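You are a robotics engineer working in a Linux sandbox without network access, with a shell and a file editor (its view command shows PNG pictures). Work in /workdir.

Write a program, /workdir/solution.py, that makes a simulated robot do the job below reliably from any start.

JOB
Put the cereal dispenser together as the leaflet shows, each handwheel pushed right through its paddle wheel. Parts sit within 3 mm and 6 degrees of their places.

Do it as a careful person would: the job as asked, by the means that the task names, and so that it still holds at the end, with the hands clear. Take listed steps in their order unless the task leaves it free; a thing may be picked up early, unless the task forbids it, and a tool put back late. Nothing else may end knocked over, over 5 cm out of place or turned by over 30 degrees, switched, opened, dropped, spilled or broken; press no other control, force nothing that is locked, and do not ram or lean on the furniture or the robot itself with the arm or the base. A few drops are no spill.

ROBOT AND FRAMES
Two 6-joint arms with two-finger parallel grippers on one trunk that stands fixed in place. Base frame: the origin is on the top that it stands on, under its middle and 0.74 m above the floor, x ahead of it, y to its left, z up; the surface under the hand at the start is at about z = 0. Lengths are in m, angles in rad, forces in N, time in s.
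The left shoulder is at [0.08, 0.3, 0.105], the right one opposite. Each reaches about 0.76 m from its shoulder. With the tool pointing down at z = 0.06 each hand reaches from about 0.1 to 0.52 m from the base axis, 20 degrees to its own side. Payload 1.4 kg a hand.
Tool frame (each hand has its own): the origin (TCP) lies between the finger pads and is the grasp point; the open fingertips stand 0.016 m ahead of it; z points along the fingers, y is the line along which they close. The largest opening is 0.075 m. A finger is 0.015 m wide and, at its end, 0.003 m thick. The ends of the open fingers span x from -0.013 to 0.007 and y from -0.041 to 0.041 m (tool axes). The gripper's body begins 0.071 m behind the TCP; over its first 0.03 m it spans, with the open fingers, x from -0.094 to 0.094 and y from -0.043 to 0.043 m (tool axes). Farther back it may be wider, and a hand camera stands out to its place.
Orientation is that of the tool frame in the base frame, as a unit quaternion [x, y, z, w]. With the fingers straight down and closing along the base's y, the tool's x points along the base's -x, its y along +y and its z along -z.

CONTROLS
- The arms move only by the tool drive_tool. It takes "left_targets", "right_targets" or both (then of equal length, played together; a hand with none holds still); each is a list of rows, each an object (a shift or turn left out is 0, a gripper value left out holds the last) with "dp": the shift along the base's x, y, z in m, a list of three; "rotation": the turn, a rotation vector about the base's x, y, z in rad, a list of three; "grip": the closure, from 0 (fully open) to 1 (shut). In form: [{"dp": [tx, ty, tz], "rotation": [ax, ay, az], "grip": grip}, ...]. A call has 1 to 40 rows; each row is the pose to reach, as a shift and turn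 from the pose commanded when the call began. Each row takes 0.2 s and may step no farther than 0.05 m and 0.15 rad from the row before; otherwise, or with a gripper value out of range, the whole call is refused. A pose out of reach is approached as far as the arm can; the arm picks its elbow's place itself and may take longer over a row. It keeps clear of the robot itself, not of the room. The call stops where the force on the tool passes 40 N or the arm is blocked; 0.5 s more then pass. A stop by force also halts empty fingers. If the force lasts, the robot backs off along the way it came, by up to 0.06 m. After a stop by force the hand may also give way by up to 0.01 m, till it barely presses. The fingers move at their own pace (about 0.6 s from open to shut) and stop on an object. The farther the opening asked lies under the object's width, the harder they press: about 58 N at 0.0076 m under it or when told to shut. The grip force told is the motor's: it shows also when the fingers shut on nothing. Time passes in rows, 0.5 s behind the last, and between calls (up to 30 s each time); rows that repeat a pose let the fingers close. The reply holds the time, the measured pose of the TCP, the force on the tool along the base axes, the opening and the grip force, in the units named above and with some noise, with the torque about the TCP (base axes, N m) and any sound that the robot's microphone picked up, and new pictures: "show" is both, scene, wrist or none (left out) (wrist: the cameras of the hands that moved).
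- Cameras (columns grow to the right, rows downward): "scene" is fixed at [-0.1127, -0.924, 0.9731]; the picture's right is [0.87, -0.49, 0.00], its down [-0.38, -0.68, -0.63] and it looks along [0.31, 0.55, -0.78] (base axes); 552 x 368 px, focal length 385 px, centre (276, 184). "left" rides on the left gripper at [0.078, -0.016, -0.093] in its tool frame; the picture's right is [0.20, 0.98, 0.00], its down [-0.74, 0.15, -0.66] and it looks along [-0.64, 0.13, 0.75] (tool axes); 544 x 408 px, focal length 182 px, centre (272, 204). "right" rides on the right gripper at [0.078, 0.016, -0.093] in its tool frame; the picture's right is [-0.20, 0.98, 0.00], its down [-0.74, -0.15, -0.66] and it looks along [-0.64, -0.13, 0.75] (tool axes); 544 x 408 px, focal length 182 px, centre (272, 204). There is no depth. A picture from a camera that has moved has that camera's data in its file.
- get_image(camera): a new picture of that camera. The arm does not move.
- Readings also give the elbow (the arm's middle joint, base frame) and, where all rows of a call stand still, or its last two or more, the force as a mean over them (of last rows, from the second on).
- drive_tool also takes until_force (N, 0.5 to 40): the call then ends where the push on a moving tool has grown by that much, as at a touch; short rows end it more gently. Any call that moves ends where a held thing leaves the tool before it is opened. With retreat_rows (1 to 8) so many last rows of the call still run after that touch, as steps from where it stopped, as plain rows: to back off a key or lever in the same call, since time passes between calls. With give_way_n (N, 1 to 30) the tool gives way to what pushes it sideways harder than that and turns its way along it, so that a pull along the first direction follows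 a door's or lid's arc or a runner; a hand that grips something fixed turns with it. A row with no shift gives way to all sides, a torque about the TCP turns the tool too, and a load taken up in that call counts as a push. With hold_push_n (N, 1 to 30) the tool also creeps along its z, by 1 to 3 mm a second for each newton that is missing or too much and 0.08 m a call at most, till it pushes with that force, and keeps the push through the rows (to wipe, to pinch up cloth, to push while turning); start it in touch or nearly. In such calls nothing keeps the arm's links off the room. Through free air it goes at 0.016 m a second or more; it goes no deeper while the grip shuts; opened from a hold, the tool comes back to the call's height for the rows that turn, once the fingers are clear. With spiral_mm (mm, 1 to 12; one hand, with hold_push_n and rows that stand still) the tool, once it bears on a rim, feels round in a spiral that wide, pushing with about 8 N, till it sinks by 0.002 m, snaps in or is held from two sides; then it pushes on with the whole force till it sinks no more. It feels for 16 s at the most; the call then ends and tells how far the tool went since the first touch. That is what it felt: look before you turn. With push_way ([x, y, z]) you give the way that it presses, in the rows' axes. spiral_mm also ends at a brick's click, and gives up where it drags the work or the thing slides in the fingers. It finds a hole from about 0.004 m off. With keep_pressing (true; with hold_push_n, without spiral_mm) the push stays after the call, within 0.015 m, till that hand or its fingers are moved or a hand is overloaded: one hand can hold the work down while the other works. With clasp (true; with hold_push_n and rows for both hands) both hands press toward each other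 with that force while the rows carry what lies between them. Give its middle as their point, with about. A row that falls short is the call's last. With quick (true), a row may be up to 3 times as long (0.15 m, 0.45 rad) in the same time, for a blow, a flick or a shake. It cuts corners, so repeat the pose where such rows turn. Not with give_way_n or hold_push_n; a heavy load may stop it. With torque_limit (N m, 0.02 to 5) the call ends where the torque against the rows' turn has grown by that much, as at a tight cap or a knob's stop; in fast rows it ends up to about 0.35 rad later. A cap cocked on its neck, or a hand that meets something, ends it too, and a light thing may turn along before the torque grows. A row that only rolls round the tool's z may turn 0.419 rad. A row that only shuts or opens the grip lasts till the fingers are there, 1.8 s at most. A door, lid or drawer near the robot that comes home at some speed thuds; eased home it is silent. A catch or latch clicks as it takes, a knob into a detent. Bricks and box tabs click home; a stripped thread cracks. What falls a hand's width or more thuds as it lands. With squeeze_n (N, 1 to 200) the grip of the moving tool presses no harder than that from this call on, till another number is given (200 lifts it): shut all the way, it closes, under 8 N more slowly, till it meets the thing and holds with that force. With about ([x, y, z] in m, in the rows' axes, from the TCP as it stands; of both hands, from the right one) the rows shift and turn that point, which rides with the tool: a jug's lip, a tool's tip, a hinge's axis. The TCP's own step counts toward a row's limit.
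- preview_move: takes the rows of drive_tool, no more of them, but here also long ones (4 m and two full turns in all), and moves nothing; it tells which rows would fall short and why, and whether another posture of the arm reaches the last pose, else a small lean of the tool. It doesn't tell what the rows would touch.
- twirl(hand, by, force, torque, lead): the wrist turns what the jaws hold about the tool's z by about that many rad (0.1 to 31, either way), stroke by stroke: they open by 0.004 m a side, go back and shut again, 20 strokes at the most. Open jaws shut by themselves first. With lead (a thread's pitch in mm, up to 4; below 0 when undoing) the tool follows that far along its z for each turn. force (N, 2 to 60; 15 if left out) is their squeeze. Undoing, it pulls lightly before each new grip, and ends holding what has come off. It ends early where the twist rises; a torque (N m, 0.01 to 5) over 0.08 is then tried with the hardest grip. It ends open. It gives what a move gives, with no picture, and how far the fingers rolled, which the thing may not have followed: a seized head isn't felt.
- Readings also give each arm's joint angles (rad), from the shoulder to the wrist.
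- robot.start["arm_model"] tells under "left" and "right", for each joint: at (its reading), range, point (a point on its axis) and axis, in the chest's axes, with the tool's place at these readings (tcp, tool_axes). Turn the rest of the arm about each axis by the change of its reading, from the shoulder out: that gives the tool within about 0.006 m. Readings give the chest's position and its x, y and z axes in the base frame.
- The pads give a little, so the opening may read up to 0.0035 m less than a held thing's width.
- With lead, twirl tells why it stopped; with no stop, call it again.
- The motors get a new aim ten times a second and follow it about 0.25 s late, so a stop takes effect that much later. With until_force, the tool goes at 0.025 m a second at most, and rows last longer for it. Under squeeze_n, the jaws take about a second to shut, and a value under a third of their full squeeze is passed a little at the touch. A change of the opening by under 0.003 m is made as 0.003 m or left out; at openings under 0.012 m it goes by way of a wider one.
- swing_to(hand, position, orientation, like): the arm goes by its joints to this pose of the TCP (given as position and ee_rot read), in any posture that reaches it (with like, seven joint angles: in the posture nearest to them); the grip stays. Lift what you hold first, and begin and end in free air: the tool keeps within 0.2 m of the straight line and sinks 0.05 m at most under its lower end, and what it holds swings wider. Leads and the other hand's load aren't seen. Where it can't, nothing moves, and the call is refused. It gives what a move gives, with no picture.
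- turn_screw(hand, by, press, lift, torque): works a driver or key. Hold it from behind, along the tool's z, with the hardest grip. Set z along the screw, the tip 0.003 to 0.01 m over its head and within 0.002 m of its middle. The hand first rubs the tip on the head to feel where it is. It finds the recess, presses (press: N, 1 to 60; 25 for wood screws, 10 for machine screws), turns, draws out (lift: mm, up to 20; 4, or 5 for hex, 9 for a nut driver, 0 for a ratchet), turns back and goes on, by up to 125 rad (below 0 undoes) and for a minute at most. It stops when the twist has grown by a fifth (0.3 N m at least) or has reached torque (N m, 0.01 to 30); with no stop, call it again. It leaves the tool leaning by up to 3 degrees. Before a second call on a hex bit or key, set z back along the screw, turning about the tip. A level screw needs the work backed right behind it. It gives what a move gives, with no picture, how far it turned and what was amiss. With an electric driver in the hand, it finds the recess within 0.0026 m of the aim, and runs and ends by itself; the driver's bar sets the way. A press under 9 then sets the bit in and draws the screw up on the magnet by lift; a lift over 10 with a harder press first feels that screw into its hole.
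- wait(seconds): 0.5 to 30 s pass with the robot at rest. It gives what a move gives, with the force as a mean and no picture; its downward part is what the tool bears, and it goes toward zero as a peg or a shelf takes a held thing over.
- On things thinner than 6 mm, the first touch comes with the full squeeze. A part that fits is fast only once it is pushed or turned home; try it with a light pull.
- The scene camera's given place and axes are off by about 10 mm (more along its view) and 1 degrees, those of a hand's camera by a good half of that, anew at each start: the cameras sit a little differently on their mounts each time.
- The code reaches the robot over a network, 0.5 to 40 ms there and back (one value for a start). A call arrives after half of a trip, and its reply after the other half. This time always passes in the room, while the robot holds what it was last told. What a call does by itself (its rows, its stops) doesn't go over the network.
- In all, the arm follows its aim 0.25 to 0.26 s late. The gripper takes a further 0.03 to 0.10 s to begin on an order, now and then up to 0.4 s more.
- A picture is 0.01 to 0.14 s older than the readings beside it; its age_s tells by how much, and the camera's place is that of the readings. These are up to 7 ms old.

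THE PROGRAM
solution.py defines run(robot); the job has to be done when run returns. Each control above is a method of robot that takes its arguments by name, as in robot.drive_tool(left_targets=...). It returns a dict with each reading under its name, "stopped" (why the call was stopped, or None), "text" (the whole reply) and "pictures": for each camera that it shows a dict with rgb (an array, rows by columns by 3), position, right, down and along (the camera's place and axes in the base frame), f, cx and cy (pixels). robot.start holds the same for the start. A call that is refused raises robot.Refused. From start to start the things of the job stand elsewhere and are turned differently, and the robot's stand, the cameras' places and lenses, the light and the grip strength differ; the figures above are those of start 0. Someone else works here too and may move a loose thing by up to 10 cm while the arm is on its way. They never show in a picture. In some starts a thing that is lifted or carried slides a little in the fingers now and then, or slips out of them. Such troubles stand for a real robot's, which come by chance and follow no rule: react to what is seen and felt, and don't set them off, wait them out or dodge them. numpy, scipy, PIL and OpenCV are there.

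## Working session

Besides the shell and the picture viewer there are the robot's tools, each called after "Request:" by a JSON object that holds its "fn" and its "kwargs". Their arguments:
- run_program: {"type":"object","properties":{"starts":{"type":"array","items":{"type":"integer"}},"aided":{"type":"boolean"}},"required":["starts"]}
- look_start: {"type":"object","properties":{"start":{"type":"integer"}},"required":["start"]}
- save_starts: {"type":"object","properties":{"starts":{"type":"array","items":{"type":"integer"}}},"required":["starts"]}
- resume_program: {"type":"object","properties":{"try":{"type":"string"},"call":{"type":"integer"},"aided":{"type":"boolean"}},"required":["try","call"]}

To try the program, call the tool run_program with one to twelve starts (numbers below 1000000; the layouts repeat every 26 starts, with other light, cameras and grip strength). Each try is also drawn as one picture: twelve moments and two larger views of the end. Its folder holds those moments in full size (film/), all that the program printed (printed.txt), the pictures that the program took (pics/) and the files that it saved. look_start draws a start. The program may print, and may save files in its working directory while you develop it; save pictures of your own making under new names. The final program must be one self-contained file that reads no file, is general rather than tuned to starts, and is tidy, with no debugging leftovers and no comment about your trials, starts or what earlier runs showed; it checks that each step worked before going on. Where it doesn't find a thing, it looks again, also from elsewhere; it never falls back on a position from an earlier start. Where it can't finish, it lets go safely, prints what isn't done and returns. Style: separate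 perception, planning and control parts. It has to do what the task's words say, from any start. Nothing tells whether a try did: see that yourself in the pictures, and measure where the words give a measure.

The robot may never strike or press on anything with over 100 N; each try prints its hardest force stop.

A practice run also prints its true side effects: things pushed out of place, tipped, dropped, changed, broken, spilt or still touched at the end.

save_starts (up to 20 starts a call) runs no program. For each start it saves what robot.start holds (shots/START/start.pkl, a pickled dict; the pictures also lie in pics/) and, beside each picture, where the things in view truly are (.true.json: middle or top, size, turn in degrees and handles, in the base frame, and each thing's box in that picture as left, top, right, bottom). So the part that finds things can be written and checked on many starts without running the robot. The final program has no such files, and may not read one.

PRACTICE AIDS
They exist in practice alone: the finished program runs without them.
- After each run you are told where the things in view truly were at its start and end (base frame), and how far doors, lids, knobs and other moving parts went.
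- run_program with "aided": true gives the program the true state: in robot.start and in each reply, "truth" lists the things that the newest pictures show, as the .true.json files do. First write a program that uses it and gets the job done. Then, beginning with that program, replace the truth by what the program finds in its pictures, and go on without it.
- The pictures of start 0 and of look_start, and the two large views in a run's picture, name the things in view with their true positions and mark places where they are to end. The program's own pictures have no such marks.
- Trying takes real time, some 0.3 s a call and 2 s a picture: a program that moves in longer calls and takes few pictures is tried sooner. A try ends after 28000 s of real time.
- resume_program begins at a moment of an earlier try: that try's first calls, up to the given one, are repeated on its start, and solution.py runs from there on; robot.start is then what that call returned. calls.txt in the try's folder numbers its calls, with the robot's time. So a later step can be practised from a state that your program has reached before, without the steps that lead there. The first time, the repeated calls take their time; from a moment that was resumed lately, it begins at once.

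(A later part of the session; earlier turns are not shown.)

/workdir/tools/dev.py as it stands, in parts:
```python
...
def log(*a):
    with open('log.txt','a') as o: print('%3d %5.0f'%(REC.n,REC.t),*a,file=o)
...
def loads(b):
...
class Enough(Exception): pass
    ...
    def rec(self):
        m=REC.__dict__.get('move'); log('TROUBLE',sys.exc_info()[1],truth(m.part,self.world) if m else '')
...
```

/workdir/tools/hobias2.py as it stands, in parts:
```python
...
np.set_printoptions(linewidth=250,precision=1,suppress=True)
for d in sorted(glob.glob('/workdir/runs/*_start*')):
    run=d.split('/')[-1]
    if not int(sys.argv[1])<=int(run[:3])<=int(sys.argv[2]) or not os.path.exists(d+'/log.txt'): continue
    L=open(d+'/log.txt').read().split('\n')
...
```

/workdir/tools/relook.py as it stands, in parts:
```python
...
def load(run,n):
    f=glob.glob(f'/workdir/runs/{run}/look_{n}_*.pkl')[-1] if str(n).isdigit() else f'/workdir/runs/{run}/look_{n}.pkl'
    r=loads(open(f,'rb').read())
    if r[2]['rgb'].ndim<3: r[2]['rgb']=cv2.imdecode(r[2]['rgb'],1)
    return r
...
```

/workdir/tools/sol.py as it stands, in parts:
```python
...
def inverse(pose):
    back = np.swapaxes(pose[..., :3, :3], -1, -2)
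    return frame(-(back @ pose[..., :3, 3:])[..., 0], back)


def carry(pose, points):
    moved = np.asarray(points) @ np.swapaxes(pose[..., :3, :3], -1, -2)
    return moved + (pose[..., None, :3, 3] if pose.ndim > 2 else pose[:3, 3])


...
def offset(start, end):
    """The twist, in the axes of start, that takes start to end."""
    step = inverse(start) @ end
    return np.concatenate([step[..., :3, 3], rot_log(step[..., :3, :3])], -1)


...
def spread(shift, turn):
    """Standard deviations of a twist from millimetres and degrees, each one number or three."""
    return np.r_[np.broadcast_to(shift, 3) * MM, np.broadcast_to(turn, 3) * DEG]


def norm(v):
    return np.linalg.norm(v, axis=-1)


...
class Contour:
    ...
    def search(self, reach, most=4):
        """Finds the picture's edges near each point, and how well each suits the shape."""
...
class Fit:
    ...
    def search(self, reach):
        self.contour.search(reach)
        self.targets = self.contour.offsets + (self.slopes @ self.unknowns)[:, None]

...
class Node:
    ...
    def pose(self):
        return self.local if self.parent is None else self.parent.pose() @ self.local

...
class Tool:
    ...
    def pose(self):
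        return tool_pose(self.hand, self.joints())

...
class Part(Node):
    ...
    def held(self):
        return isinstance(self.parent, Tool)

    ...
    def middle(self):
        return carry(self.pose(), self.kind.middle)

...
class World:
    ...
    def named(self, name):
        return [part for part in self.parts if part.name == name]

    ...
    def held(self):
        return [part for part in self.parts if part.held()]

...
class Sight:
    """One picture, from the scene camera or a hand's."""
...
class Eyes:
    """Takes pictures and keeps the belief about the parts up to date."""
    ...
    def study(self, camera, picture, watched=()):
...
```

```bash
cd /workdir; cat tools/relook.py; cat tools/dev.py | head -120; cat src/e_fit.py
```

```text
"""relook.py run n[,n..] [scale] [box] : redo looks offline and draw them"""
exec(open('/workdir/tools/dev.py').read())
def load(run,n):
    f=glob.glob(f'/workdir/runs/{run}/look_{n}_*.pkl')[-1] if str(n).isdigit() else f'/workdir/runs/{run}/look_{n}.pkl'
    r=loads(open(f,'rb').read())
    if r[2]['rgb'].ndim<3: r[2]['rgb']=cv2.imdecode(r[2]['rgb'],1)
    return r
def redo(run,n):
    W,cam,pic,watched,T=load(run,n); tried={}; fol=Sight.follow
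    def fol2(s,part,w):
        f=fol(s,part,w); tried[part]=f; return f
    Sight.follow=fol2; s=Eyes(None,W).study(cam,pic,watched); Sight.follow=fol
    tried.update(s.fits); return W,s,tried,watched,T
if __name__=='__main__':
    run=min(glob.glob('/workdir/runs/%s*'%sys.argv[1]),key=len).split('/')[-1]; ims=[]
    sc=float(sys.argv[3]) if len(sys.argv)>3 else 1
    box=None if len(sys.argv)<5 else 'fit' if sys.argv[4]=='fit' else [int(v) for v in sys.argv[4].split(',')]
    for n in sys.argv[2].split(','):
        W,s,tried,watched,T=redo(run,n)
        print(n,' '.join('%s%s %.2f/%d'%('' if p in s.fits else '!',short(p),f.support,f.size) for p,f in tried.items() if f.size))
        fs=[f for p,f in tried.items() if box!='fit' or p is watched[0]]
        ims.append(draw(s.view,fs if not os.environ.get('RAW') or box=='fit' else [],sc,box,text=n))
    sheet(ims,int(os.environ.get('COLS',min(len(ims),3 if sc!=1 else 2))))
"""Dev harness: exec'd by solution.py. Logs calls, pictures and checkpoints."""
import os
os.environ['OMP_NUM_THREADS']='1'; os.environ['OPENBLAS_NUM_THREADS']='1'
import sys,pickle,time,json,io,types,copy
sys.path.insert(0,'/workdir/tools')
exec(open('/workdir/tools/dbg.py').read())
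import sol
class Rec:
    def __init__(s,robot,n=0): s.r=robot; s.n=n; s.start=robot.start; s.Refused=robot.Refused; s.truth={}; s.T=None; s.t=0; s.last=None
    def __getattr__(s,k):
        if k.startswith('__'): raise AttributeError(k)
        f=getattr(s.r,k)
        def g(**kw):
            r=f(**kw); s.n+=1; s.t=r.get('t',s.t); s.last=r
            if r.get('truth') and r.get('pictures'): s.T=r['truth']
            if k=='drive_tool':
                with open('moves.pkl','ab') as o: pickle.dump((s.n,kw,{a:b for a,b in r.items() if a not in('pictures','truth')}),o)
                if r['stopped'] or 'short' in r['text'] or 'sound' in r['text'].lower(): log('  TEXT',r['stopped'],' | '.join([l for l in r['text'].split('\n') if not l.startswith(('left_','right_','chest','t:','truth','left joints','right joints'))][:3]))
            return r
        return g
REC=None
World.caution=1.0; Part.sightings=Part.credit=Part.holes_seen=Part.times_moved=0; Part.fallen=Part.belied=Part.suspect=False; Part.home=property(lambda s:s.__dict__.get('home',s.local),lambda s,v:s.__dict__.__setitem__('home',v)); Part.grasp=None; Grasp.margins=1.0
def log(*a):
    with open('log.txt','a') as o: print('%3d %5.0f'%(REC.n,REC.t),*a,file=o)
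class P(pickle.Pickler):
    def persistent_id(s,o):
        if isinstance(o,Rec): return 'robot'
        if isinstance(o,Kind): return 'kind:'+KN[id(o)]
KN={}
KINDS={}
def kinds():
    if not KINDS:
        KINDS.update({'stand':stand_kind(),'tray':tray_kind(),'bridge':bridge_kind(),'chute':chute_kind(),'paddle wheel':paddle_kind(),'hopper':hopper_kind()})
        for c in('orange','green'): KINDS[c+' handwheel']=handwheel_kind(c); KINDS[c+' lid']=lid_kind(c)
    return KINDS
class U(pickle.Unpickler):
    def persistent_load(s,p): return REC if p=='robot' else kinds()[p[5:]]
def dumps(o,world):
    KN.update({id(p.kind):p.name for p in world.parts}); b=io.BytesIO(); P(b).dump(o); return b.getvalue()
def loads(b):
    o=U(io.BytesIO(b)).load()
    if isinstance(o,tuple): o[0].__dict__.setdefault('bare_spots',[])
    w=o[0] if isinstance(o,tuple) else o.world; w.__dict__.setdefault('casts',{c:0.0 for c in w.cameras})
    if isinstance(o,Job):
        o.world.setbacks=[x if isinstance(x,tuple) else (x,1.8) for x in o.world.__dict__.get('setbacks',[])]
        if hasattr(o,'arms'):
            o.hands={}
            for n,a in o.__dict__.pop('arms').items():
                h=o.hands[n]=Hand.__new__(Hand); h.__dict__.update(world=o.world,eyes=o.eyes,name=n,arm=a,tool=a.tool,gripped=None); a.__dict__.setdefault('vigour',np.ones(6))
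        o.__dict__.setdefault('shaken',[]); o.__dict__.setdefault('impasses',0)
        if o.planner:
            o.world.__dict__.setdefault('bare_spots',[])
            for a,b in zip(o.planner.seats,leaflet_seats(o.world)): a.__dict__.update({k:v for k,v in b.__dict__.items() if k not in("part","support") and not(k=='sound' and hasattr(a,k))})
    return o
def checkpoint(job,tag=''):
    for h in job.hands.values(): h.arm.reply={k:v for k,v in h.arm.reply.items() if k!='pictures'}
    v=job.eyes.views; job.eyes.views={}
    open('cp_%d.pkl'%REC.n,'wb').write(dumps(job,job.world)); log('CHECKPOINT',tag); job.eyes.views=v
def short(p): return ''.join(w[:2] for w in p.name.split())
def true_of(p,W):
    T=getattr(REC,'T',None)
    if not T: return None
    REC.truth.update({t['name']:t for t in T if 'stand' in t['name']}); st=REC.truth.get('dispenser stand'); c=[t for t in T if TN.get(t['name'])==p.name]
    if not c or not st: return None
    S=frame((*st['centre'][:2],0),rot_z(st['yaw']*DEG)); m=carry(inverse(W.named('stand')[0].pose()),p.middle())
    t=min(c,key=lambda t:norm(carry(inverse(S),np.array(t['centre']))-m))
    return carry(inverse(S),np.array(t['centre'])),t,st,m
def truth(p,W):
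    r=true_of(p,W)
    if r is None: return ''
    x,t,st,m=r
    return 'T %s yaw %d tilt %d z %s bel %s st %s'%((x/MM).round(1),t['yaw']-st['yaw'],t['tilt'],t['foot_top_z'],((m-x)/MM).round(0),st['centre'][:2])
def wrap(cls,name,after=None,before=None):
    f=getattr(cls,name)
    def g(self,*a,**k):
        if before: before(self,*a,**k)
        r=f(self,*a,**k)
        if after: after(self,r,*a,**k)
        return r
    setattr(cls,name,g)
class Enough(Exception): pass
sol.print=lambda *a,**k: None if str(a[0]).startswith('Trying') else print(*a,**k)
def hook(steps):
    study=Eyes.study
    def study2(self,camera,picture,watched=()):
        T=getattr(REC,'T',None) if REC.n else REC.start.get('truth')
        with open('look_%d_%s.pkl'%(REC.n,camera),'wb') as o: o.write(dumps((self.world,camera,{**picture,'rgb':cv2.imencode('.png',picture['rgb'])[1]},list(watched),T),self.world))
        t=time.time(); tried={}; fol=Sight.follow; known=set(self.world.known())
        def fol2(s,part,w):
            f=fol(s,part,w); tried[part]=f; return f
        Sight.follow=fol2
        try: s=study(self,camera,picture,watched)
        finally: Sight.follow=fol
        out=''
        for p in self.world.parts:
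            f=s.fits.get(p) or tried.get(p)
            if f is not None and (p in watched or f is not tried.get(p) or (p not in s.fits and p.misses)):
                out+=' %s%s %.2f/%d'%('!' if p not in s.fits else '+' if f is not tried.get(p) else '',short(p),f.support,f.size)
            if self.robot is not None and self.world.rests and (p in known)!=p.known: log('FOUND' if p.known else 'LOST',p.name,camera,(p.middle()/MM).round(),truth(p,self.world))
        log(' look',camera,out)
        return s
    Eyes.study=study2
    def gl(self,r,targets,*a,**k):
        e=offset(targets[-1],self.tool.pose()); R=targets[-1][:3,:3]
        log('  glide err',(R@e[:3]/MM).round(1),(R@e[3:]/DEG).round(1),'F',self.reply[self.hand+'_contact_force'])
    wrap(Arm,'glide',gl); wrap(Arm,'haul',gl)
    wrap(Arm,'travel',lambda self,r,path,body,grip=None,settle=False:log('  travel err %.0f'%(apart(self.tool.pose(),tool_pose(self.hand,path[-1]))/MM),settle))
    wrap(Arm,'grip',lambda self,r,o:log('  grip %.0f -> %.1f'%(o/MM,self.tool.opening/MM)))
    wrap(Seat,'misfit',lambda self,r,gap:log('   misfit@%.0f %.1f %.1f'%(gap/MM,r[0]/MM,r[1]/MM),(offset(self.pose_at(gap),self.part.pose())/spread(1,1)).round(1)))
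    def fd(self,r,part,seat,aside,gap,dip=0):
        T=REC.T; R=seat.place().supports[-1].pose()[:3,:3].T; tc=[t for t in T if 'chute' in t['name']]; th=[t for t in T if TN.get(t['name'])==part.name]; x=''
        if tc and th:
            th=th[0]; tc=min(tc,key=lambda t:norm(np.array(t['centre'])-th['centre'])); v=R@(np.array(th['centre'])-tc['centre'])/MM
            x='true %.1f cht %d hwt %d z %d x %.1f'%(-v[1]-10.3+18*np.sin(tc['tilt']*DEG),tc['tilt'],th['tilt'],th['centre'][2]*1000,v[0])
        log(' FEED to %.0f aside %s -> %.1f tilt %.1f'%(gap/MM,(R@aside/MM).round().astype(int),r[0]/MM,r[1]/DEG),x)
    wrap(Hand,'feed',fd)
    wrap(Arm,'sweep',lambda self,r,p:log('  circle',len(p),'F',self.reply[self.hand+'_contact_force']))
    wrap(Job,'verify',None,lambda self,seat,shown:log('  verify',short(seat.part),shown,'%.2f'%seat.fault()))
    def done(self,r,m):
        p=m.part; log('  DONE',p.name,(offset(m.seat.local,p.local)/spread(1,1)).round(1) if m.seat and p.parent else '',truth(p,self.world))


# ======================================================================================
# Perception: pictures and the fitting of shapes to their edges
# ======================================================================================

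TABLE_BLUE = 0.27


class View:
    """A picture with its lens, how well each pixel matches each of the parts' colours, and its edges."""

    MARGIN = 64

    def __init__(self, picture, cast=0.0):
        self.rgb = np.asarray(picture["rgb"], np.float32)
        self.f, self.centre = picture["f"], np.array([picture["cx"], picture["cy"]]) - 0.5
        self.size = np.array(self.rgb.shape[1::-1])
        axes = np.c_[picture["right"], picture["down"], picture["along"]]
        self.told_pose = frame(picture["position"], Rotation.from_matrix(axes).as_matrix())
        self.image = cv2.GaussianBlur(self.rgb, (0, 0), 0.6)
        self.logs = np.log(cv2.GaussianBlur(self.rgb, (0, 0), 0.9) + 8) - np.float32(cast)
        self.colours = self.match_colours()
        self.cover_with(np.full(self.rgb.shape[:2], 9.0, np.float32))

    def cover_with(self, depths):
        """Takes the depth of the robot in each pixel; its own gripper is at zero."""
        self.cover, self.free = depths, (depths > 0).astype(np.float32)
        self.fields = {}

    def match_colours(self):
        r, g, b = cv2.split(self.logs)
        blue, light = b - r, (r + g + b) / 3
        top = ((blue > TABLE_BLUE - 0.08) & (blue < 0.65) & (g > r) & (g < b + 0.03) & (light > 4.2))[::3, ::3]
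        top_blue, top_light = (float(np.median(m[::3, ::3][top])) for m in (blue, light)) if top.sum() > 300 else (TABLE_BLUE, 4.9)
        vivid = ramp(r - np.minimum(g, b), 0.45, 0.75)
        yellowish = ramp((g - b) / np.maximum(r - b, 0.1), 0.2, 0.4)
        neutral = ramp(blue / top_blue, 0.75, 0.45) * ramp(np.maximum(r, g) - b, 0.4, 0.25)
        grey = ramp(np.maximum(np.maximum(r, g), b) - np.minimum(np.minimum(r, g), b), 0.5, 0.35)
        return {"red": vivid * (1 - yellowish),
                "orange": np.maximum(ramp(r - b, 0.7, 1.0), ramp(r - g, 0.24, 0.36) * ramp(r - b, 0.4, 0.55)) * yellowish,
                "green": ramp(g - np.maximum(r, b), 0.15, 0.35),
                "black": ramp(light - top_light, -0.45, -0.75) * grey,
                "finger": ramp(light - top_light, 0.0, -0.5) * grey,
                "white": neutral * ramp(light - top_light, -0.75, -0.35),
                "steel": neutral,
                "haze": ramp(blue / top_blue, 0.95, 0.7) * ramp(light - top_light, -0.6, -0.3) * grey}

    def field(self, colour):
        """A padded, blurred map of edge directions (as doubled angles) and of the slope of a colour."""
        if "edges" not in self.fields:
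            dx, dy = (cv2.Sobel(self.logs, cv2.CV_32F, *d, scale=0.125) for d in ((1, 0), (0, 1)))
            xx, xy, yy = (cv2.transform(m, np.ones((1, 3))) for m in (dx * dx, dx * dy, dy * dy))
            self.fields["edges"] = [m / (xx + yy + 2.5e-4) * self.free for m in (xx - yy, 2 * xy)]
        if colour not in self.fields:
            slopes = [cv2.Sobel(self.colours[colour], cv2.CV_32F, *d, scale=-0.6) * self.free for d in ((1, 0), (0, 1))]
            stack = cv2.GaussianBlur(cv2.merge(self.fields["edges"] + slopes), (0, 0), 1.4)
            self.fields[colour] = cv2.copyMakeBorder(stack, *[self.MARGIN] * 4, cv2.BORDER_CONSTANT)
        return self.fields[colour]

    def pixels(self, points):
        return self.f * points[..., :2] / np.maximum(points[..., 2:], 1e-3) + self.centre

    def rays(self, pixels):
        slopes = (np.asarray(pixels, float) - self.centre) / self.f
        return np.concatenate([slopes, np.ones_like(slopes[..., :1])], -1)

    @staticmethod
    def sample(image, pixels):
        grid = pixels.astype(np.float32).reshape(len(pixels), -1, 2)
        values = cv2.remap(image, grid, None, cv2.INTER_LINEAR, borderMode=cv2.BORDER_REPLICATE)
        return values if pixels.ndim == 3 else values[:, 0]

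    def shows(self, points):
        pixels = self.pixels(points)
        inside = (points[:, 2] > 0.02) & np.all((pixels > 2) & (pixels < self.size - 3), axis=1)
        columns, rows = np.round(pixels[inside]).astype(int).T
        inside[inside] = points[inside, 2] < self.cover[rows, columns]
        return inside

    def paint(self, image, triangles, value):
        """Fills triangles that are given in the camera's axes."""
        for corners in self.pixels(triangles[triangles[..., 2].min(1) > 0.01]):
            cv2.fillConvexPoly(image, np.round(corners).astype(np.int32), value)


class Screen:
    """Tells which points, in the camera's axes, lie behind a shape. A clear one veils other things from within, too."""

    def __init__(self, shape, pose, own=False):
        corners = carry(pose, shape.triangles)
        crossed = np.cross(corners[:, [1, 2, 0]], corners[:, [2, 0, 1]])
        volume = np.einsum("ij,ij->i", crossed[:, 0], corners[:, 0])
        facing = (np.abs(volume) if shape.clear and not own else -volume) > 1e-12
        self.weights = (crossed[facing] / volume[facing, None, None]).transpose(1, 2, 0).astype(np.float32)
        self.middle = corners.reshape(-1, 3).mean(0)
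        self.radius = norm(corners.reshape(-1, 3) - self.middle).max()

    def hides(self, points, slack=0.7 * MM):
        hidden, distance = np.zeros(len(points), bool), norm(points)
        near = (points @ self.middle / distance) ** 2 > self.middle @ self.middle - self.radius ** 2
        if near.any() and self.weights.size:
            a, b, c = (points[near] * (1 - slack / distance[near, None])).astype(np.float32) @ self.weights
            hidden[near] = np.any((np.minimum(np.minimum(a, b), c) >= 0) & (a + b + c > 1), axis=1)
        return hidden


class Contour:
    """Points along the edges of a shape that the camera should see, with the edges found near them."""

    SPACING = 3.0

    def __init__(self, view, shape, pose, screens, most=260):
        self.view, self.shape = view, shape
        a, b = carry(pose, shape.edges[:, 0]), carry(pose, shape.edges[:, 1])
        left, right = (shape.edges[:, k] @ pose[:3, :3].T for k in (2, 3))
        facing = np.stack([np.sum(n * (a + b), 1) for n in (left, right)])
        outline = facing.prod(0) < 0
        wanted = (outline | ((facing.min(0) < 0) & ~shape.outline_only)) & (np.maximum(a[:, 2], b[:, 2]) > 0.02)
        ends = [np.clip(view.pixels(p), -150, view.size + 150) for p in (a, b)]
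        length = norm(ends[0] - ends[1]) * wanted
        spacing = max(self.SPACING, length.sum() / (2.5 * most))
        steps = np.where(length > 0.25 * spacing, np.maximum(np.round(length / spacing), 1), 0).astype(int)
        edge = np.repeat(np.arange(len(a)), steps)
        share = (np.arange(len(edge)) - np.repeat(np.cumsum(steps) - steps, steps) + 0.5) / steps[edge]
        points = a[edge] + share[:, None] * (b - a)[edge]
        own = Screen(shape, pose, own=True)
        unhidden = ~own.hides(points)
        keep = unhidden & view.shows(points)
        plane = np.cross(a, b)
        plane *= np.where(np.sum(plane * (left + right), 1) < 0, -1, 1)[:, None]
        normals = unit(plane[edge, :2])
        both = left + right
        crest = unit(np.where(outline[:, None], plane, both))
        bevels = shape.bevels[:len(a)]
        rounding = bevels[:, None] * (crest - both / np.maximum(1 + np.sum(left * right, 1), 0.3)[:, None])
        step_out = np.c_[normals, np.zeros(len(edge))] * points[:, 2:] / view.f
        for screen in screens:
            keep[keep] = ~(screen.hides(points[keep]) | screen.hides((points + 2 * step_out)[keep], 3 * MM))
        self.share_seen = keep.sum() / max(unhidden.sum(), 1)
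        self.edge, self.points, self.normals = edge[keep], (points + rounding[edge])[keep], normals[keep]
        self.outline, self.directions = outline[self.edge], unit(shape.edges[self.edge, 1] - shape.edges[self.edge, 0])
        self.outer = self.outline & ~own.hides((points + 1.5 * step_out)[keep] * 50)
        vague = (bevels * ~outline)[self.edge] * view.f / self.points[:, 2]
        self.length = np.minimum(length / np.maximum(steps, 1) / self.SPACING, 1.5)[self.edge] / (1 + (vague / 2) ** 2)
        self.pixels = view.pixels(self.points)

    def slopes(self, normals=None):
        """How far each point moves across its edge, in pixels, for a twist in the camera's axes."""
        normals, depth = self.normals if normals is None else normals, self.points[:, 2:]
        along = np.c_[normals, -np.sum(normals * self.points[:, :2], 1) / depth[:, 0]] * self.view.f / depth
        return np.c_[along, np.cross(self.points, along)]

    def likeness(self, shifts):
        """A rough measure of how well the contour suits the picture at each of these shifts."""
        rows = slice(None, None, max(1, len(self.points) // 80))
        field, (nx, ny) = self.view.field(self.shape.colour), self.normals[rows].T
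        spots = np.round(self.pixels[rows]).astype(int) + self.view.MARGIN
        index = (spots @ [1, field.shape[1]])[:, None] + shifts @ [1, field.shape[1]]
        wanted = np.c_[nx * nx - ny * ny, 2 * nx * ny, self.normals[rows] * self.outer[rows, None]]
        total = (field.reshape(-1, 4)[index] @ wanted[:, :, None].astype(np.float32))[..., 0].mean(0)
        return total * self.length.sum()

    def search(self, reach, most=4):
        """Finds the picture's edges near each point, and how well each suits the shape."""
        view, count = self.view, len(self.points)
        offsets = np.arange(-reach - 1.5, reach + 1.6, 0.5)
        grid = self.pixels[:, None] + offsets[:, None] * self.normals[:, None]
        tangent = self.normals[:, None, ::-1] * [1, -1]
        profile = sum(view.sample(view.image, grid + k * tangent) for k in (-1, 0, 1)) / 3
        order = np.arange(count)
        together = (self.edge[:, None] == self.edge) & (np.abs(order[:, None] - order) <= (4 if self.shape.clear else 1))
        pooled = together.sum(1)
        profile = ((together / pooled[:, None]).astype(np.float32) @ profile.reshape(count, -1)).reshape(profile.shape)
        change, third = profile[:, 2:] - profile[:, :-2], np.full(3, 1 / 3, np.float32)
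        strength = np.sqrt(np.maximum(2 * change ** 2 @ third - (change @ third) ** 2, 0))
        floor = (0.9 + 0.006 * profile[:, 2:-2] @ third) * (0.4 + 1.3 / np.sqrt(pooled))[:, None]
        mid, before, after = strength[:, 1:-1], strength[:, :-2], strength[:, 2:]
        ratio = mid / floor
        merit = np.where((mid > before) & (mid >= after), ramp(ratio, 0.6, 1.2) * ratio / (ratio + 1.5), 0)
        place = offsets[2:-2] + 0.25 * (before - after) / np.minimum(before - 2 * mid + after, -1e-6)
        spots, out = grid[:, 2:-2], 1.6 * self.normals[:, None]
        merit *= view.sample(view.free, spots + out) * view.sample(view.free, spots - out)
        colours = np.array(self.shape.edge_colours)[self.edge]
        for colour in set(colours) & set(view.colours):
            rows = colours == colour
            inner, outer = (view.sample(view.colours[colour], (spots + k * out)[rows]) for k in (-1, 1))
            border = self.outer if colour == self.shape.colour else self.outline
            suits = np.where(border[rows, None], inner * (1 - 0.7 * outer), 0.6 * np.maximum(inner, outer))
            least = {"steel": 0.35, "black": 0.3, "haze": 0.7}.get(colour, 0.1)
            merit[rows] *= least + (1 - least) * suits
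        best = np.argsort(-merit, 1)[:, :most]
        self.offsets, self.merits = np.take_along_axis(place, best, 1), np.take_along_axis(merit, best, 1)

    def found(self):
        """For each point, the merit of the edge that lies right on it."""
        return np.max(self.merits * np.exp(-0.5 * (self.offsets / 0.9) ** 2), 1)


def shift_grid(reach, most=12):
    steps = np.unique(np.round(np.linspace(-reach, reach, 2 * int(min(reach / 1.5, most)) + 1))).astype(int)
    return np.stack(np.meshgrid(steps, steps), -1).reshape(-1, 2)


class Fit:
    """Brings a shape's edges onto the picture's.

    The shape is expected at a pose in the camera's axes, and off it by a twist with the covariance
    doubt. That twist is root @ unknowns, the unknowns being standard normal beforehand.
    """

    def __init__(self, view, shape, expected, doubt, screens, aligned=False):
        self.view, self.shape, self.expected, self.screens = view, shape, expected, screens
        self.root = np.linalg.cholesky(doubt)
        self.unknowns, self.information, self.scatter = np.zeros(6), np.eye(6), np.eye(6)
        self.support = self.size = self.evidence = 0.0
        self.proofs, self.unproven = np.zeros(3), np.zeros(3, bool)
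        if self.trace():
            self.slide(aligned)
        if self.trace() and self.blur() > 1.2:
            self.explore()
        for reach, widths in ((4, (1.5, 1.0)), (3, (0.8, 0.6, 0.6))):
            if self.trace():
                self.search(reach)
                self.unknowns = self.climb(self.unknowns[None], widths)[0][0]
        if self.trace():
            self.judge()

    def judge(self):
        """Rates the result. One of the shape's axes is unproven if the edges that run across it are not found."""
        self.contour.search(2, 2)
        found, lengths = self.contour.found(), self.contour.length
        self.size = lengths.sum()
        self.support = found @ lengths / self.size
        self.evidence = self.size * (self.support - 0.15) - 0.5 * self.unknowns @ self.unknowns
        across = (1 - self.contour.directions ** 2) * lengths[:, None]
        self.proofs = (found - 0.15) @ across
        self.unproven = (across.sum(0) >= 10) & (found @ across < 0.4 * self.support * across.sum(0))

    def likelihood(self):
        """What the picture alone tells of the twist, as an information matrix and vector."""
        back = np.linalg.inv(self.root)
        return back.T @ (self.information - np.eye(6)) @ back, back.T @ self.information @ self.unknowns

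    def trace(self):
        self.pose = nudged(self.expected, self.root @ self.unknowns)
        self.contour = Contour(self.view, self.shape, self.pose, self.screens)
        self.twists = adjoint(self.pose) @ self.root
        self.slopes = self.contour.slopes() @ self.twists
        return len(self.slopes) > 5

    def blur(self):
        """How far, in pixels, the edges may still be from where they are traced."""
        return np.percentile(norm(self.slopes @ self.scatter), 80)

    def search(self, reach):
        self.contour.search(reach)
        self.targets = self.contour.offsets + (self.slopes @ self.unknowns)[:, None]

    def slide(self, aligned):
        """Where the whole contour may lie far off, first finds the shift that suits it."""
        count = len(self.slopes)
        drift = np.array([self.contour.slopes(np.tile(n, (count, 1))).mean(0) for n in np.eye(2)]) @ self.twists
        covariance = drift @ drift.T + 4 * np.eye(2)
        reach = min(3 * np.sqrt(np.linalg.eigvalsh(covariance)[-1]), self.view.MARGIN - 1)
        if reach > 13:
            shifts, weights = shift_grid(3 if aligned else reach, 22), np.linalg.inv(covariance)
            best = shifts[np.argmax(self.contour.likeness(shifts) - 0.5 * np.sum(shifts @ weights * shifts, 1))]
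            self.unknowns = drift.T @ weights @ best
            self.scatter = np.linalg.cholesky(np.eye(6) - drift.T @ weights @ drift)

    def weigh(self, tries, width, rows=slice(None)):
        misses = self.targets[rows] - (tries @ self.slopes[rows].T)[..., None]
        return self.contour.merits[rows] * np.exp(-0.5 * (misses / width) ** 2)

    def climb(self, tries, widths):
        for width in widths:
            weights = self.weigh(tries, width)
            weight = weights.max(2) * self.contour.length / max(width, 1.0) ** 2
            targets = self.targets[np.arange(len(self.targets)), weights.argmax(2)]
            weighted = self.slopes.T * weight[:, None]
            information = weighted @ self.slopes + np.eye(6)
            tries = np.linalg.solve(information, weighted @ targets[..., None])[..., 0]
        self.information = information[0]
        return tries, self.weigh(tries, widths[-1]).max(2) @ self.contour.length - 0.5 * np.sum(tries ** 2, 1)

    def explore(self, draws=500, kept=12):
        blur = self.blur()
        self.search(int(np.clip(2.8 * blur, 4, 30)))
        tries = self.unknowns + np.random.default_rng(0).normal(size=(draws, 6)) @ self.scatter.T
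        tries[0] = self.unknowns
        width, rows = float(np.clip(blur / 2.5, 1.2, 4)), slice(None, None, max(1, len(self.slopes) // 70))
        scores = self.weigh(tries, width, rows).max(2) @ self.contour.length[rows]
        scores[0] = np.inf
        tries, scores = self.climb(tries[np.argsort(-scores)[:kept]], np.geomspace(width, 0.8, 6))
        self.unknowns = tries[np.argmax(scores)]
```

```bash
cd /workdir; export OMP_NUM_THREADS=1 OPENBLAS_NUM_THREADS=1; COLS=2 python3 tools/relook.py 102_start465 494,498,500,513 1.5
```

```text
494 br 0.46/15 ch 0.62/204 !grli 0.76/8 !pawh 0.13/217 ho 0.58/146
498 !br 0.39/12 ch 0.62/179 !grli 0.82/11 !pawh 0.13/186 ho 0.60/151
500 ch 0.63/162 !pawh 0.12/159 ho 0.58/152
513 !br 0.76/12 ch 0.62/172 grli 0.81/16 !pawh 0.10/179 ho 0.57/155
```

View /workdir/view/a.png

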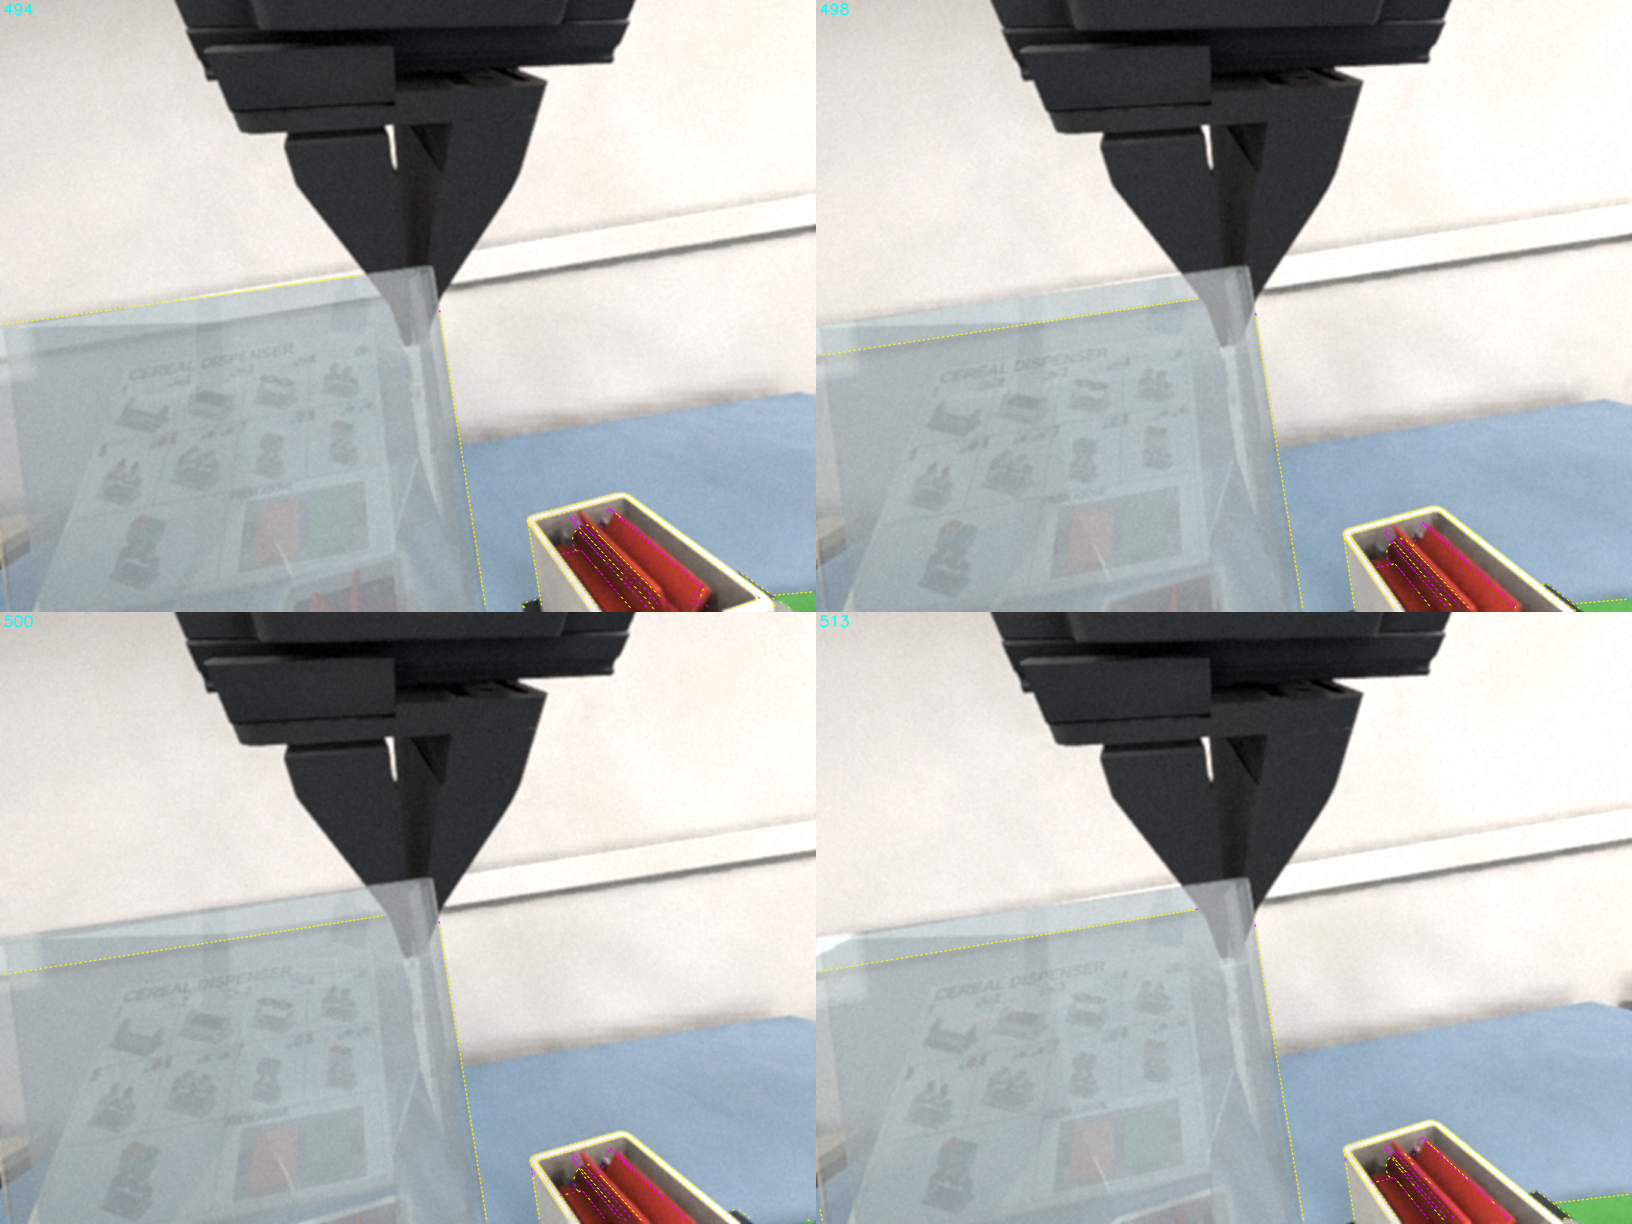

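```bash
cd /workdir; export OMP_NUM_THREADS=1 OPENBLAS_NUM_THREADS=1; cat > /tmp/why.py <<'E'
exec(open('/workdir/tools/relook.py').read().split("if __name__")[0])
run,n=sys.argv[1:3]
f0=Sight.fit
def f1(s,part,stray=np.zeros(6),aligned=False):
    r=f0(s,part,stray,aligned)
    if part.held(): print('sup %.2f size %d ev %.1f'%(r.support,r.size,r.evidence),r.proofs.round(1),r.unproven,(offset(L0[0],inverse(part.parent.pose())@s.camera.pose()@r.pose)/spread(1,1)).round(1))
    return r
Sight.fit=f1
W,cam,pic,watched,T=load(run,n); L0=[W.held()[0].local]
Eyes(None,W).study(cam,pic,watched)
E
python3 /tmp/why.py 102_start465 498; echo; python3 /tmp/why.py 102_start465 500; grep -n "def hopper_kind" -A32 src/d_parts.py; ls runs | wc -l; ls -d runs/0[89][0-9]_* runs/10[01]_* | wc -l; du -sh runs
```

```text
sup 0.53 size 146 ev 55.7 [31.2 56.2 25.1] [False False False] [ 0.5 -0.1  0.3  0.  -0.2 -0.1]
sup 0.56 size 147 ev 59.2 [31.3 59.8 28.5] [False False False] [-1.  -4.9 -1.9 -2.5  0.4  0.3]
sup 0.53 size 146 ev 56.3 [31.1 56.4 25.3] [False False False] [ 0.7  1.6  1.   0.8 -0.3 -0.1]
sup 0.60 size 153 ev 67.5 [31.7 68.4 36.7] [False False False] [ 0.7  1.5 -5.7  0.4 -0.2 -0.2]
sup 0.60 size 151 ev 67.5 [31.3 68.2 37. ] [False False False] [ 0.1 -0.7 -6.4 -0.5 -0.1  0.3]
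sup 0.60 size 151 ev 67.5 [31.3 68.2 37. ] [False False False] [ 0.1 -0.7 -6.4 -0.5 -0.1  0.3]

sup 0.58 size 152 ev 63.8 [32.1 65.1 33.1] [False False False] [ 0.2  0.7 -0.8  0.5 -0.1 -0.1]
sup 0.64 size 146 ev 70.4 [31.8 72.1 40.3] [False False False] [-0.2 -2.3  5.4 -0.7  0.1 -0.5]
sup 0.64 size 146 ev 72.0 [32.  72.3 40.3] [False False False] [-0.1 -1.4  5.7 -0.3  0.1 -0.4]
sup 0.57 size 154 ev 63.3 [32.2 64.9 32.8] [False False False] [-0.1 -0.4 -1.4 -0.2 -0.   0.2]
sup 0.56 size 152 ev 54.2 [31.  62.9 32. ] [False False False] [-0.4 -2.6 -2.2 -1.2  0.   0.2]
191:def hopper_kind():
192-    s = Shape("haze", clear=True)
193-    s.loft([(square(half, half), z) for half, z in ((25.5, 0), (25.5, 11.8), (47.5, 39.5), (47.5, 130), (44.6, 130))], caps=(0, 0))
194-    s.keep_walls_clear(47.5, 47.5, 30, 130)
195-    s.keep_clear(28, 28, 0, 30)
196-    grasps = [g for turn in turns(rot_z, 2) for g in pinches(at(0, 46, 130) @ turn, 24, 2, 30, range(-50, 51, 10), 20)]
197-    neck = at(25.5, 0, 0, rot_y(90 * DEG))
198-    rescues = [g for turn in turns(rot_z, 2) for g in pinches(at(0, 46, 130) @ turn @ at(15), 16, 2, 30, (60, 70), 20, 1.0)]
199-    rescues += pinches(neck @ at(-5), 28, 57, 75, range(-30, 11, 10), 0, 2.5)
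200-    rescues += pinches(neck @ ACROSS @ ACROSS, 28, 57, 75, (20, 30, 40), 40, 2.5)
201-    return Kind(s, turns(rot_z, 4), [at(), at(0, 65, 47.5, rot_x(90 * DEG))], grasps, rescues=rescues)
202-
203-
204-def lid_kind(colour):
205-    s = Shape(colour)
206-    plug = square(43.7, 43.7, 3.4)
207-    s.loft([(plug, 0), (plug, 8.4)], round_sides=True, unseen=(1,), bevel=(1.8, 0))
208-    s.block(48.3, 48.3, 8.4, 11.1, bevel=0.3)
209-    s.loft([(circle(9.2), 11.1), (circle(9.5), 23.5), (circle(11.8), 28.2), (circle(11.8), 32)], caps=(0, 1), round_sides=True,
210-           soft=(1, 2), bevel=(0, 0, 0, 0.8))
211-    s.keep_clear(48.5, 48.5, 0, 10)
212-    s.keep_clear(9, 9, 10, 32)
213-    grasps = [g for turn in turns(rot_z, 24)[:6] for g in pinches(at(z=32) @ turn, 17, 22, 48, range(-50, 51, 10), 20)]
214-    rescues = [g for flip in turns(rot_z, 2)
215-               for g in pinches(at(48.3, 0, 5.5, rot_y(90 * DEG)) @ ACROSS @ flip, 20, 11.1, 38, range(-40, 41, 20), 0, 2.0)]
216-    return Kind(s, turns(rot_z, 4), [at(), at(0, 0, 32, rot_x(np.pi))], grasps, [(colour, np.array([0, 0, 11]) * MM)],
217-                rescues=rescues, teeters=[at(0, 0, 36, rot_x(55 * DEG))])
218-
219-
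220-def finger_shape(hand, opening):
221-    """The fingers as their camera sees them; the carriage and the body only hide."""
222-    s, half = Shape("finger"), opening / MM / 2
223-    for side in (-1, 1):
317
103
27G	runs
```

```bash
cd /workdir; export OMP_NUM_THREADS=1 OPENBLAS_NUM_THREADS=1; cat > tools/jumps.py <<'E'
exec(open('/workdir/tools/relook.py').read().split("if __name__")[0])
import re
lo,hi=int(sys.argv[1]),int(sys.argv[2]); name=sys.argv[3]; tag={'hopper':'ho'}[name]
tot=0
for d in sorted(glob.glob('/workdir/runs/*_start*')):
    run=d.split('/')[-1]
    if not lo<=int(run[:3])<=hi or not os.path.exists(d+'/log.txt'): continue
    ns=[int(l.split()[0]) for l in open(d+'/log.txt') if re.search(r' look (left|right) .*\bho \d',l)]
    prev=None
    for n in ns:
        try: W,cam,pic,watched,T=loads(open(glob.glob(f'{d}/look_{n}_*.pkl')[-1],'rb').read())
        except Exception as e: continue
        h=[p for p in W.held() if p.name==name]
        if not h: prev=None; continue
        h=h[0]; tot+=1
        if prev is not None and prev[2]==W.parts.index(h):
            e=offset(prev[1],h.local); rim=carry(h.local,np.array([0,0,0.13]))-carry(prev[1],np.array([0,0,0.13]))
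            dz=(h.local[:3,:3].T@rim)[2]/MM
            if abs(dz)>3: print(run,prev[0],'dz %.1f'%dz,(e/spread(1,1)).round(1),flush=True)
        prev=(n,h.local.copy(),W.parts.index(h))
print(tot)
E
time python3 tools/jumps.py 90 102 hopper
```

```text
092_start401 325 dz -4.3 [ 1.7  2.5 -4.3  0.  -0.7 -0.9]
092_start401 328 dz 4.7 [-0.4  0.6  4.7  0.2  0.2  0.4]
092_start401 330 dz -5.8 [-1.3  0.9 -5.8  0.5  0.6 -0. ]
092_start402 321 dz -4.9 [ 0.2 -0.1 -4.9  0.1 -0.2 -0.1]
092_start402 323 dz -7.5 [ 0.3 -0.5 -7.5  0.  -0.1 -0. ]
094_start325 358 dz -6.3 [-0.1  4.9 -6.2  2.1 -0.   0.3]
094_start396 29 dz -5.4 [ 8.8 -2.3 -5.1 -0.8 -2.8  1.1]
094_start408 28 dz -3.4 [-0.1 -2.1 -3.4 -0.7  0.1  0. ]
094_start408 120 dz -3.3 [ 0.1  4.8 -3.2  1.5 -0.1 -0.1]
094_start415 400 dz -3.9 [ 0.2  0.9 -3.9  0.2 -0.2  0.4]
097_start418 285 dz -6.2 [-2.  -0.  -6.2  0.1  0.5  0.3]
100_start437 419 dz 3.0 [  4.4  -0.6   3.1   1.6  -2.1 -90. ]
100_start437 422 dz -4.4 [ 1.  -1.9 -4.4 -1.8 -0.3 -0.2]
100_start439 31 dz -3.4 [ 1.8  0.7 -3.4 -0.6 -0.5  0.8]
100_start439 438 dz -5.1 [  -2.3    2.4   -5.1   -1.3   -0.4 -180. ]
100_start440 358 dz -3.3 [  3.1  -0.2  -3.3   0.3  -0.5 -90.5]
100_start440 361 dz 4.1 [ 0.2 -0.2  4.1 -0.1 -0.2  0.4]
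100_start448 561 dz -6.1 [ 0.2 -0.8 -6.1 -0.2 -0.1  0.5]
101_start443 467 dz -6.7 [ 0.9 -2.2 -6.7 -1.8 -0.3  0.6]
101_start453 461 dz -5.5 [-0.6 -3.  -5.4 -1.3  0.3 -0.1]
102_start462 533 dz 4.9 [-0.9 -7.8  5.  -0.9 -0.2  0.5]
102_start462 647 dz -3.1 [-1.2 -3.2 -3.  -1.8  0.5  0.1]
102_start462 664 dz 3.8 [ 0.4  2.4  3.8  2.  -0.2 -0.3]
102_start462 668 dz -6.6 [-3.1 -4.5 -6.5 -4.   1.6  0.5]
102_start462 770 dz -6.0 [-0.5  1.1 -6.   0.6  0.2 -0.1]
102_start464 418 dz -7.7 [ 0.2 -2.4 -7.7 -0.8 -0.1  0.1]
102_start465 498 dz -6.4 [ 0.1 -0.7 -6.4 -0.5 -0.1  0.3]
102_start467 402 dz -5.4 [-0.5  4.2 -5.4  1.2  0.3  0.2]
102_start468 440 dz -4.7 [ -1.2  -2.3  -4.7   0.3   2.  178.3]
102_start470 394 dz -3.9 [-0.1  1.9 -3.9 -0.5 -0.5  2.3]
102_start471 348 dz -7.3 [-3.   0.4 -7.3  0.   1.2 -0.2]
1590
real	0m3.667s
user	0m2.144s
sys	0m0.888s
```

```bash
cd /workdir; export OMP_NUM_THREADS=1 OPENBLAS_NUM_THREADS=1; cat > /tmp/j2.py <<'E'
exec(open('/workdir/tools/relook.py').read().split("if __name__")[0])
import subprocess
L=[l.split()[:4] for l in subprocess.run('python3 tools/jumps.py 80 102 hopper',shell=True,capture_output=True,text=True,cwd='/workdir').stdout.split('\n') if 'dz' in l]
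f0=Sight.fit; rec=[]
def f1(s,part,stray=np.zeros(6),aligned=False):
    r=f0(s,part,stray,aligned)
    if part.held(): rec.append(r)
    return r
Sight.fit=f1
for run,n,_,dz in L:
    rec.clear(); W,cam,pic,watched,T=load(run,n); h=W.held()[0]; l0=h.local.copy()
    Eyes(None,W).study(cam,pic,watched)
    th=min([t for t in T if t['name']=='cereal hopper'],key=lambda t:norm(t['centre']-h.middle()))
    zb=carry(h.parent.pose()@l0,h.kind.middle)[2]; za=h.middle()[2]; st=W.named('stand')[0].pose()
    a,b=rec[0],rec[-1]
    print(run,n,dz,'err before %.1f after %.1f'%((zb-th['centre'][2])/MM,(za-th['centre'][2])/MM),'z %.3f'%za,'| %.2f/%d'%(a.support,a.size),a.proofs.round(),a.unproven.astype(int),'-> %.2f/%d'%(b.support,b.size),b.proofs.round(),len(rec),flush=True)
E
python3 /tmp/j2.py
```

```text
083_start371 406 -3.9 err before 3.6 after -0.0 z 0.236 | 0.46/476 [ 55. 131. 105.] [0 0 0] -> 0.56/436 [ 86. 147. 129.] 6
083_start373 366 -11.6 err before -0.4 after -11.9 z 0.261 | 0.50/258 [41. 90. 48.] [0 0 0] -> 0.56/397 [ 76. 129. 119.] 6
083_start373 370 3.2 err before -11.1 after -7.9 z 0.244 | 0.43/201 [40. 57. 17.] [0 0 0] -> 0.49/223 [42. 77. 34.] 6
083_start378 437 -5.7 err before 6.4 after 0.7 z 0.238 | 0.29/457 [58. 60. 12.] [0 0 0] -> 0.63/436 [ 90. 171. 159.] 10
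083_start382 29 -5.2 err before 8.2 after 2.9 z 0.181 | 0.31/493 [34. 68. 56.] [0 0 0] -> 0.44/497 [ 41. 108. 136.] 6
086_start384 454 -9.5 err before 9.8 after -1.3 z 0.310 | 0.21/433 [ 3. 37. 10.] [0 0 0] -> 0.70/405 [ 99. 181. 169.] 10
086_start388 427 -5.9 err before 7.1 after 1.2 z 0.264 | 0.47/271 [53. 87. 34.] [0 0 0] -> 0.58/243 [ 53. 103.  51.] 6
092_start401 325 -4.3 err before 0.6 after 1.1 z 0.085 | 0.66/202 [ 62. 102.  40.] [0 0 0] -> 0.52/202 [34. 74. 40.] 5
092_start401 328 4.7 err before -5.1 after -0.8 z 0.264 | 0.51/200 [59. 72. 14.] [0 0 0] -> 0.62/202 [61. 95. 34.] 6
092_start401 330 -5.8 err before 5.5 after -0.3 z 0.254 | 0.48/208 [55. 68. 13.] [0 0 0] -> 0.64/200 [53. 98. 45.] 6
092_start402 321 -4.9 err before 5.6 after 0.8 z 0.249 | 0.22/430 [ 29.  47. -12.] [0 0 0] -> 0.66/429 [ 91. 170. 174.] 10
092_start402 323 -7.5 err before 5.9 after -1.5 z 0.254 | 0.30/428 [55. 46. 24.] [0 0 0] -> 0.57/446 [ 70. 151. 152.] 10
094_start325 358 -6.3 err before 5.4 after -0.5 z 0.243 | 0.24/468 [ 47.  52. -13.] [0 0 0] -> 0.60/447 [ 89. 165. 150.] 10
094_start396 29 -5.4 err before 11.1 after 5.4 z 0.186 | 0.27/506 [45. 35. 40.] [0 0 0] -> 0.43/523 [121.  39. 133.] 10
094_start408 28 -3.4 err before 4.5 after 1.0 z 0.189 | 0.44/422 [84. 84. 73.] [0 0 0] -> 0.52/429 [ 63. 112. 140.] 6
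094_start408 120 -3.3 err before 7.4 after 3.4 z 0.201 | 0.52/421 [ 63. 107. 141.] [0 0 0] -> 0.55/429 [ 66. 120. 162.] 6
094_start415 400 -3.9 err before 3.8 after -0.2 z 0.258 | 0.45/465 [ 79. 100.  99.] [0 0 0] -> 0.47/467 [ 80. 111. 108.] 6
097_start418 285 -6.2 err before 5.3 after -0.9 z 0.122 | 0.30/363 [41. 45. 23.] [0 0 0] -> 0.53/366 [ 94.  59. 128.] 10
100_start437 419 3.0 err before -1.2 after 1.7 z 0.081 | 0.34/397 [72. 21. 58.] [0 0 0] -> 0.32/408 [64. 30. 48.] 5
100_start437 422 -4.4 err before 3.7 after -0.6 z 0.199 | 0.37/396 [37. 75. 64.] [0 0 0] -> 0.44/403 [ 72. 101.  59.] 6
100_start439 31 -3.4 err before 6.2 after 2.7 z 0.182 | 0.38/544 [ 49.  98. 103.] [0 0 0] -> 0.51/541 [ 55. 142. 196.] 6
100_start439 438 -5.1 err before -0.5 after -5.5 z 0.073 | 0.33/286 [65. 41. -0.] [0 0 0] -> 0.40/317 [65. 66. 30.] 6
100_start440 358 -3.3 err before 1.1 after -2.2 z 0.082 | 0.57/199 [84. 55. 28.] [0 0 0] -> 0.57/200 [84. 55. 28.] 5
100_start440 361 4.1 err before -1.1 after 2.8 z 0.264 | 0.52/200 [61. 74. 13.] [0 0 0] -> 0.67/200 [ 63. 104.  41.] 6
100_start448 561 -6.1 err before 6.1 after 0.0 z 0.239 | 0.45/242 [69. 72.  4.] [0 0 0] -> 0.67/222 [ 68. 114.  48.] 6
101_start443 467 -6.7 err before 3.2 after -3.6 z 0.239 | 0.25/262 [31. 26. -6.] [0 0 0] -> 0.46/228 [48. 68. 24.] 10
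101_start453 461 -5.5 err before 4.7 after -0.8 z 0.095 | 0.25/503 [-6. 56. 48.] [0 0 0] -> 0.43/489 [ 42. 101. 129.] 10
102_start462 533 4.9 err before 0.5 after 5.6 z 0.248 | 0.48/550 [ 80. 138. 141.] [0 0 0] -> 0.57/553 [ 75. 173. 215.] 6
102_start462 647 -3.1 err before 5.2 after 2.1 z 0.263 | 0.66/430 [ 75. 153. 212.] [0 0 0] -> 0.67/430 [ 75. 157. 213.] 6
102_start462 664 3.8 err before 3.0 after 6.8 z 0.247 | 0.44/190 [11. 54. 43.] [0 0 0] -> 0.69/445 [ 84. 169. 229.] 6
102_start462 668 -6.6 err before 8.7 after 2.0 z 0.249 | 0.47/202 [19. 64. 47.] [0 0 0] -> 0.58/443 [ 73. 140. 167.] 6
102_start462 770 -6.0 err before 5.9 after -0.1 z 0.239 | 0.32/507 [61. 75. 36.] [0 0 0] -> 0.53/465 [ 84. 142. 132.] 6
102_start464 418 -7.7 err before 8.2 after 1.1 z 0.270 | 0.42/207 [62. 56. -7.] [0 0 1] -> 0.65/199 [ 62. 100.  38.] 26
102_start465 498 -6.4 err before -0.1 after -6.6 z 0.234 | 0.53/146 [31. 56. 25.] [0 0 0] -> 0.60/151 [31. 68. 37.] 6
102_start467 402 -5.4 err before 5.1 after -0.3 z 0.260 | 0.33/492 [54. 76. 49.] [0 0 0] -> 0.55/491 [113. 144. 135.] 6
102_start468 440 -4.7 err before 4.5 after -0.2 z 0.074 | 0.60/227 [ 60. 102.  45.] [0 0 0] -> 0.60/227 [ 60. 102.  45.] 5
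102_start470 394 -3.9 err before 0.0 after -3.9 z 0.074 | 0.53/255 [61. 95. 38.] [0 0 0] -> 0.53/255 [60. 94. 38.] 5
102_start471 348 -7.3 err before 5.4 after -1.9 z 0.244 | 0.28/408 [41. 59.  5.] [0 0 0] -> 0.43/372 [91. 44. 75.] 10
```

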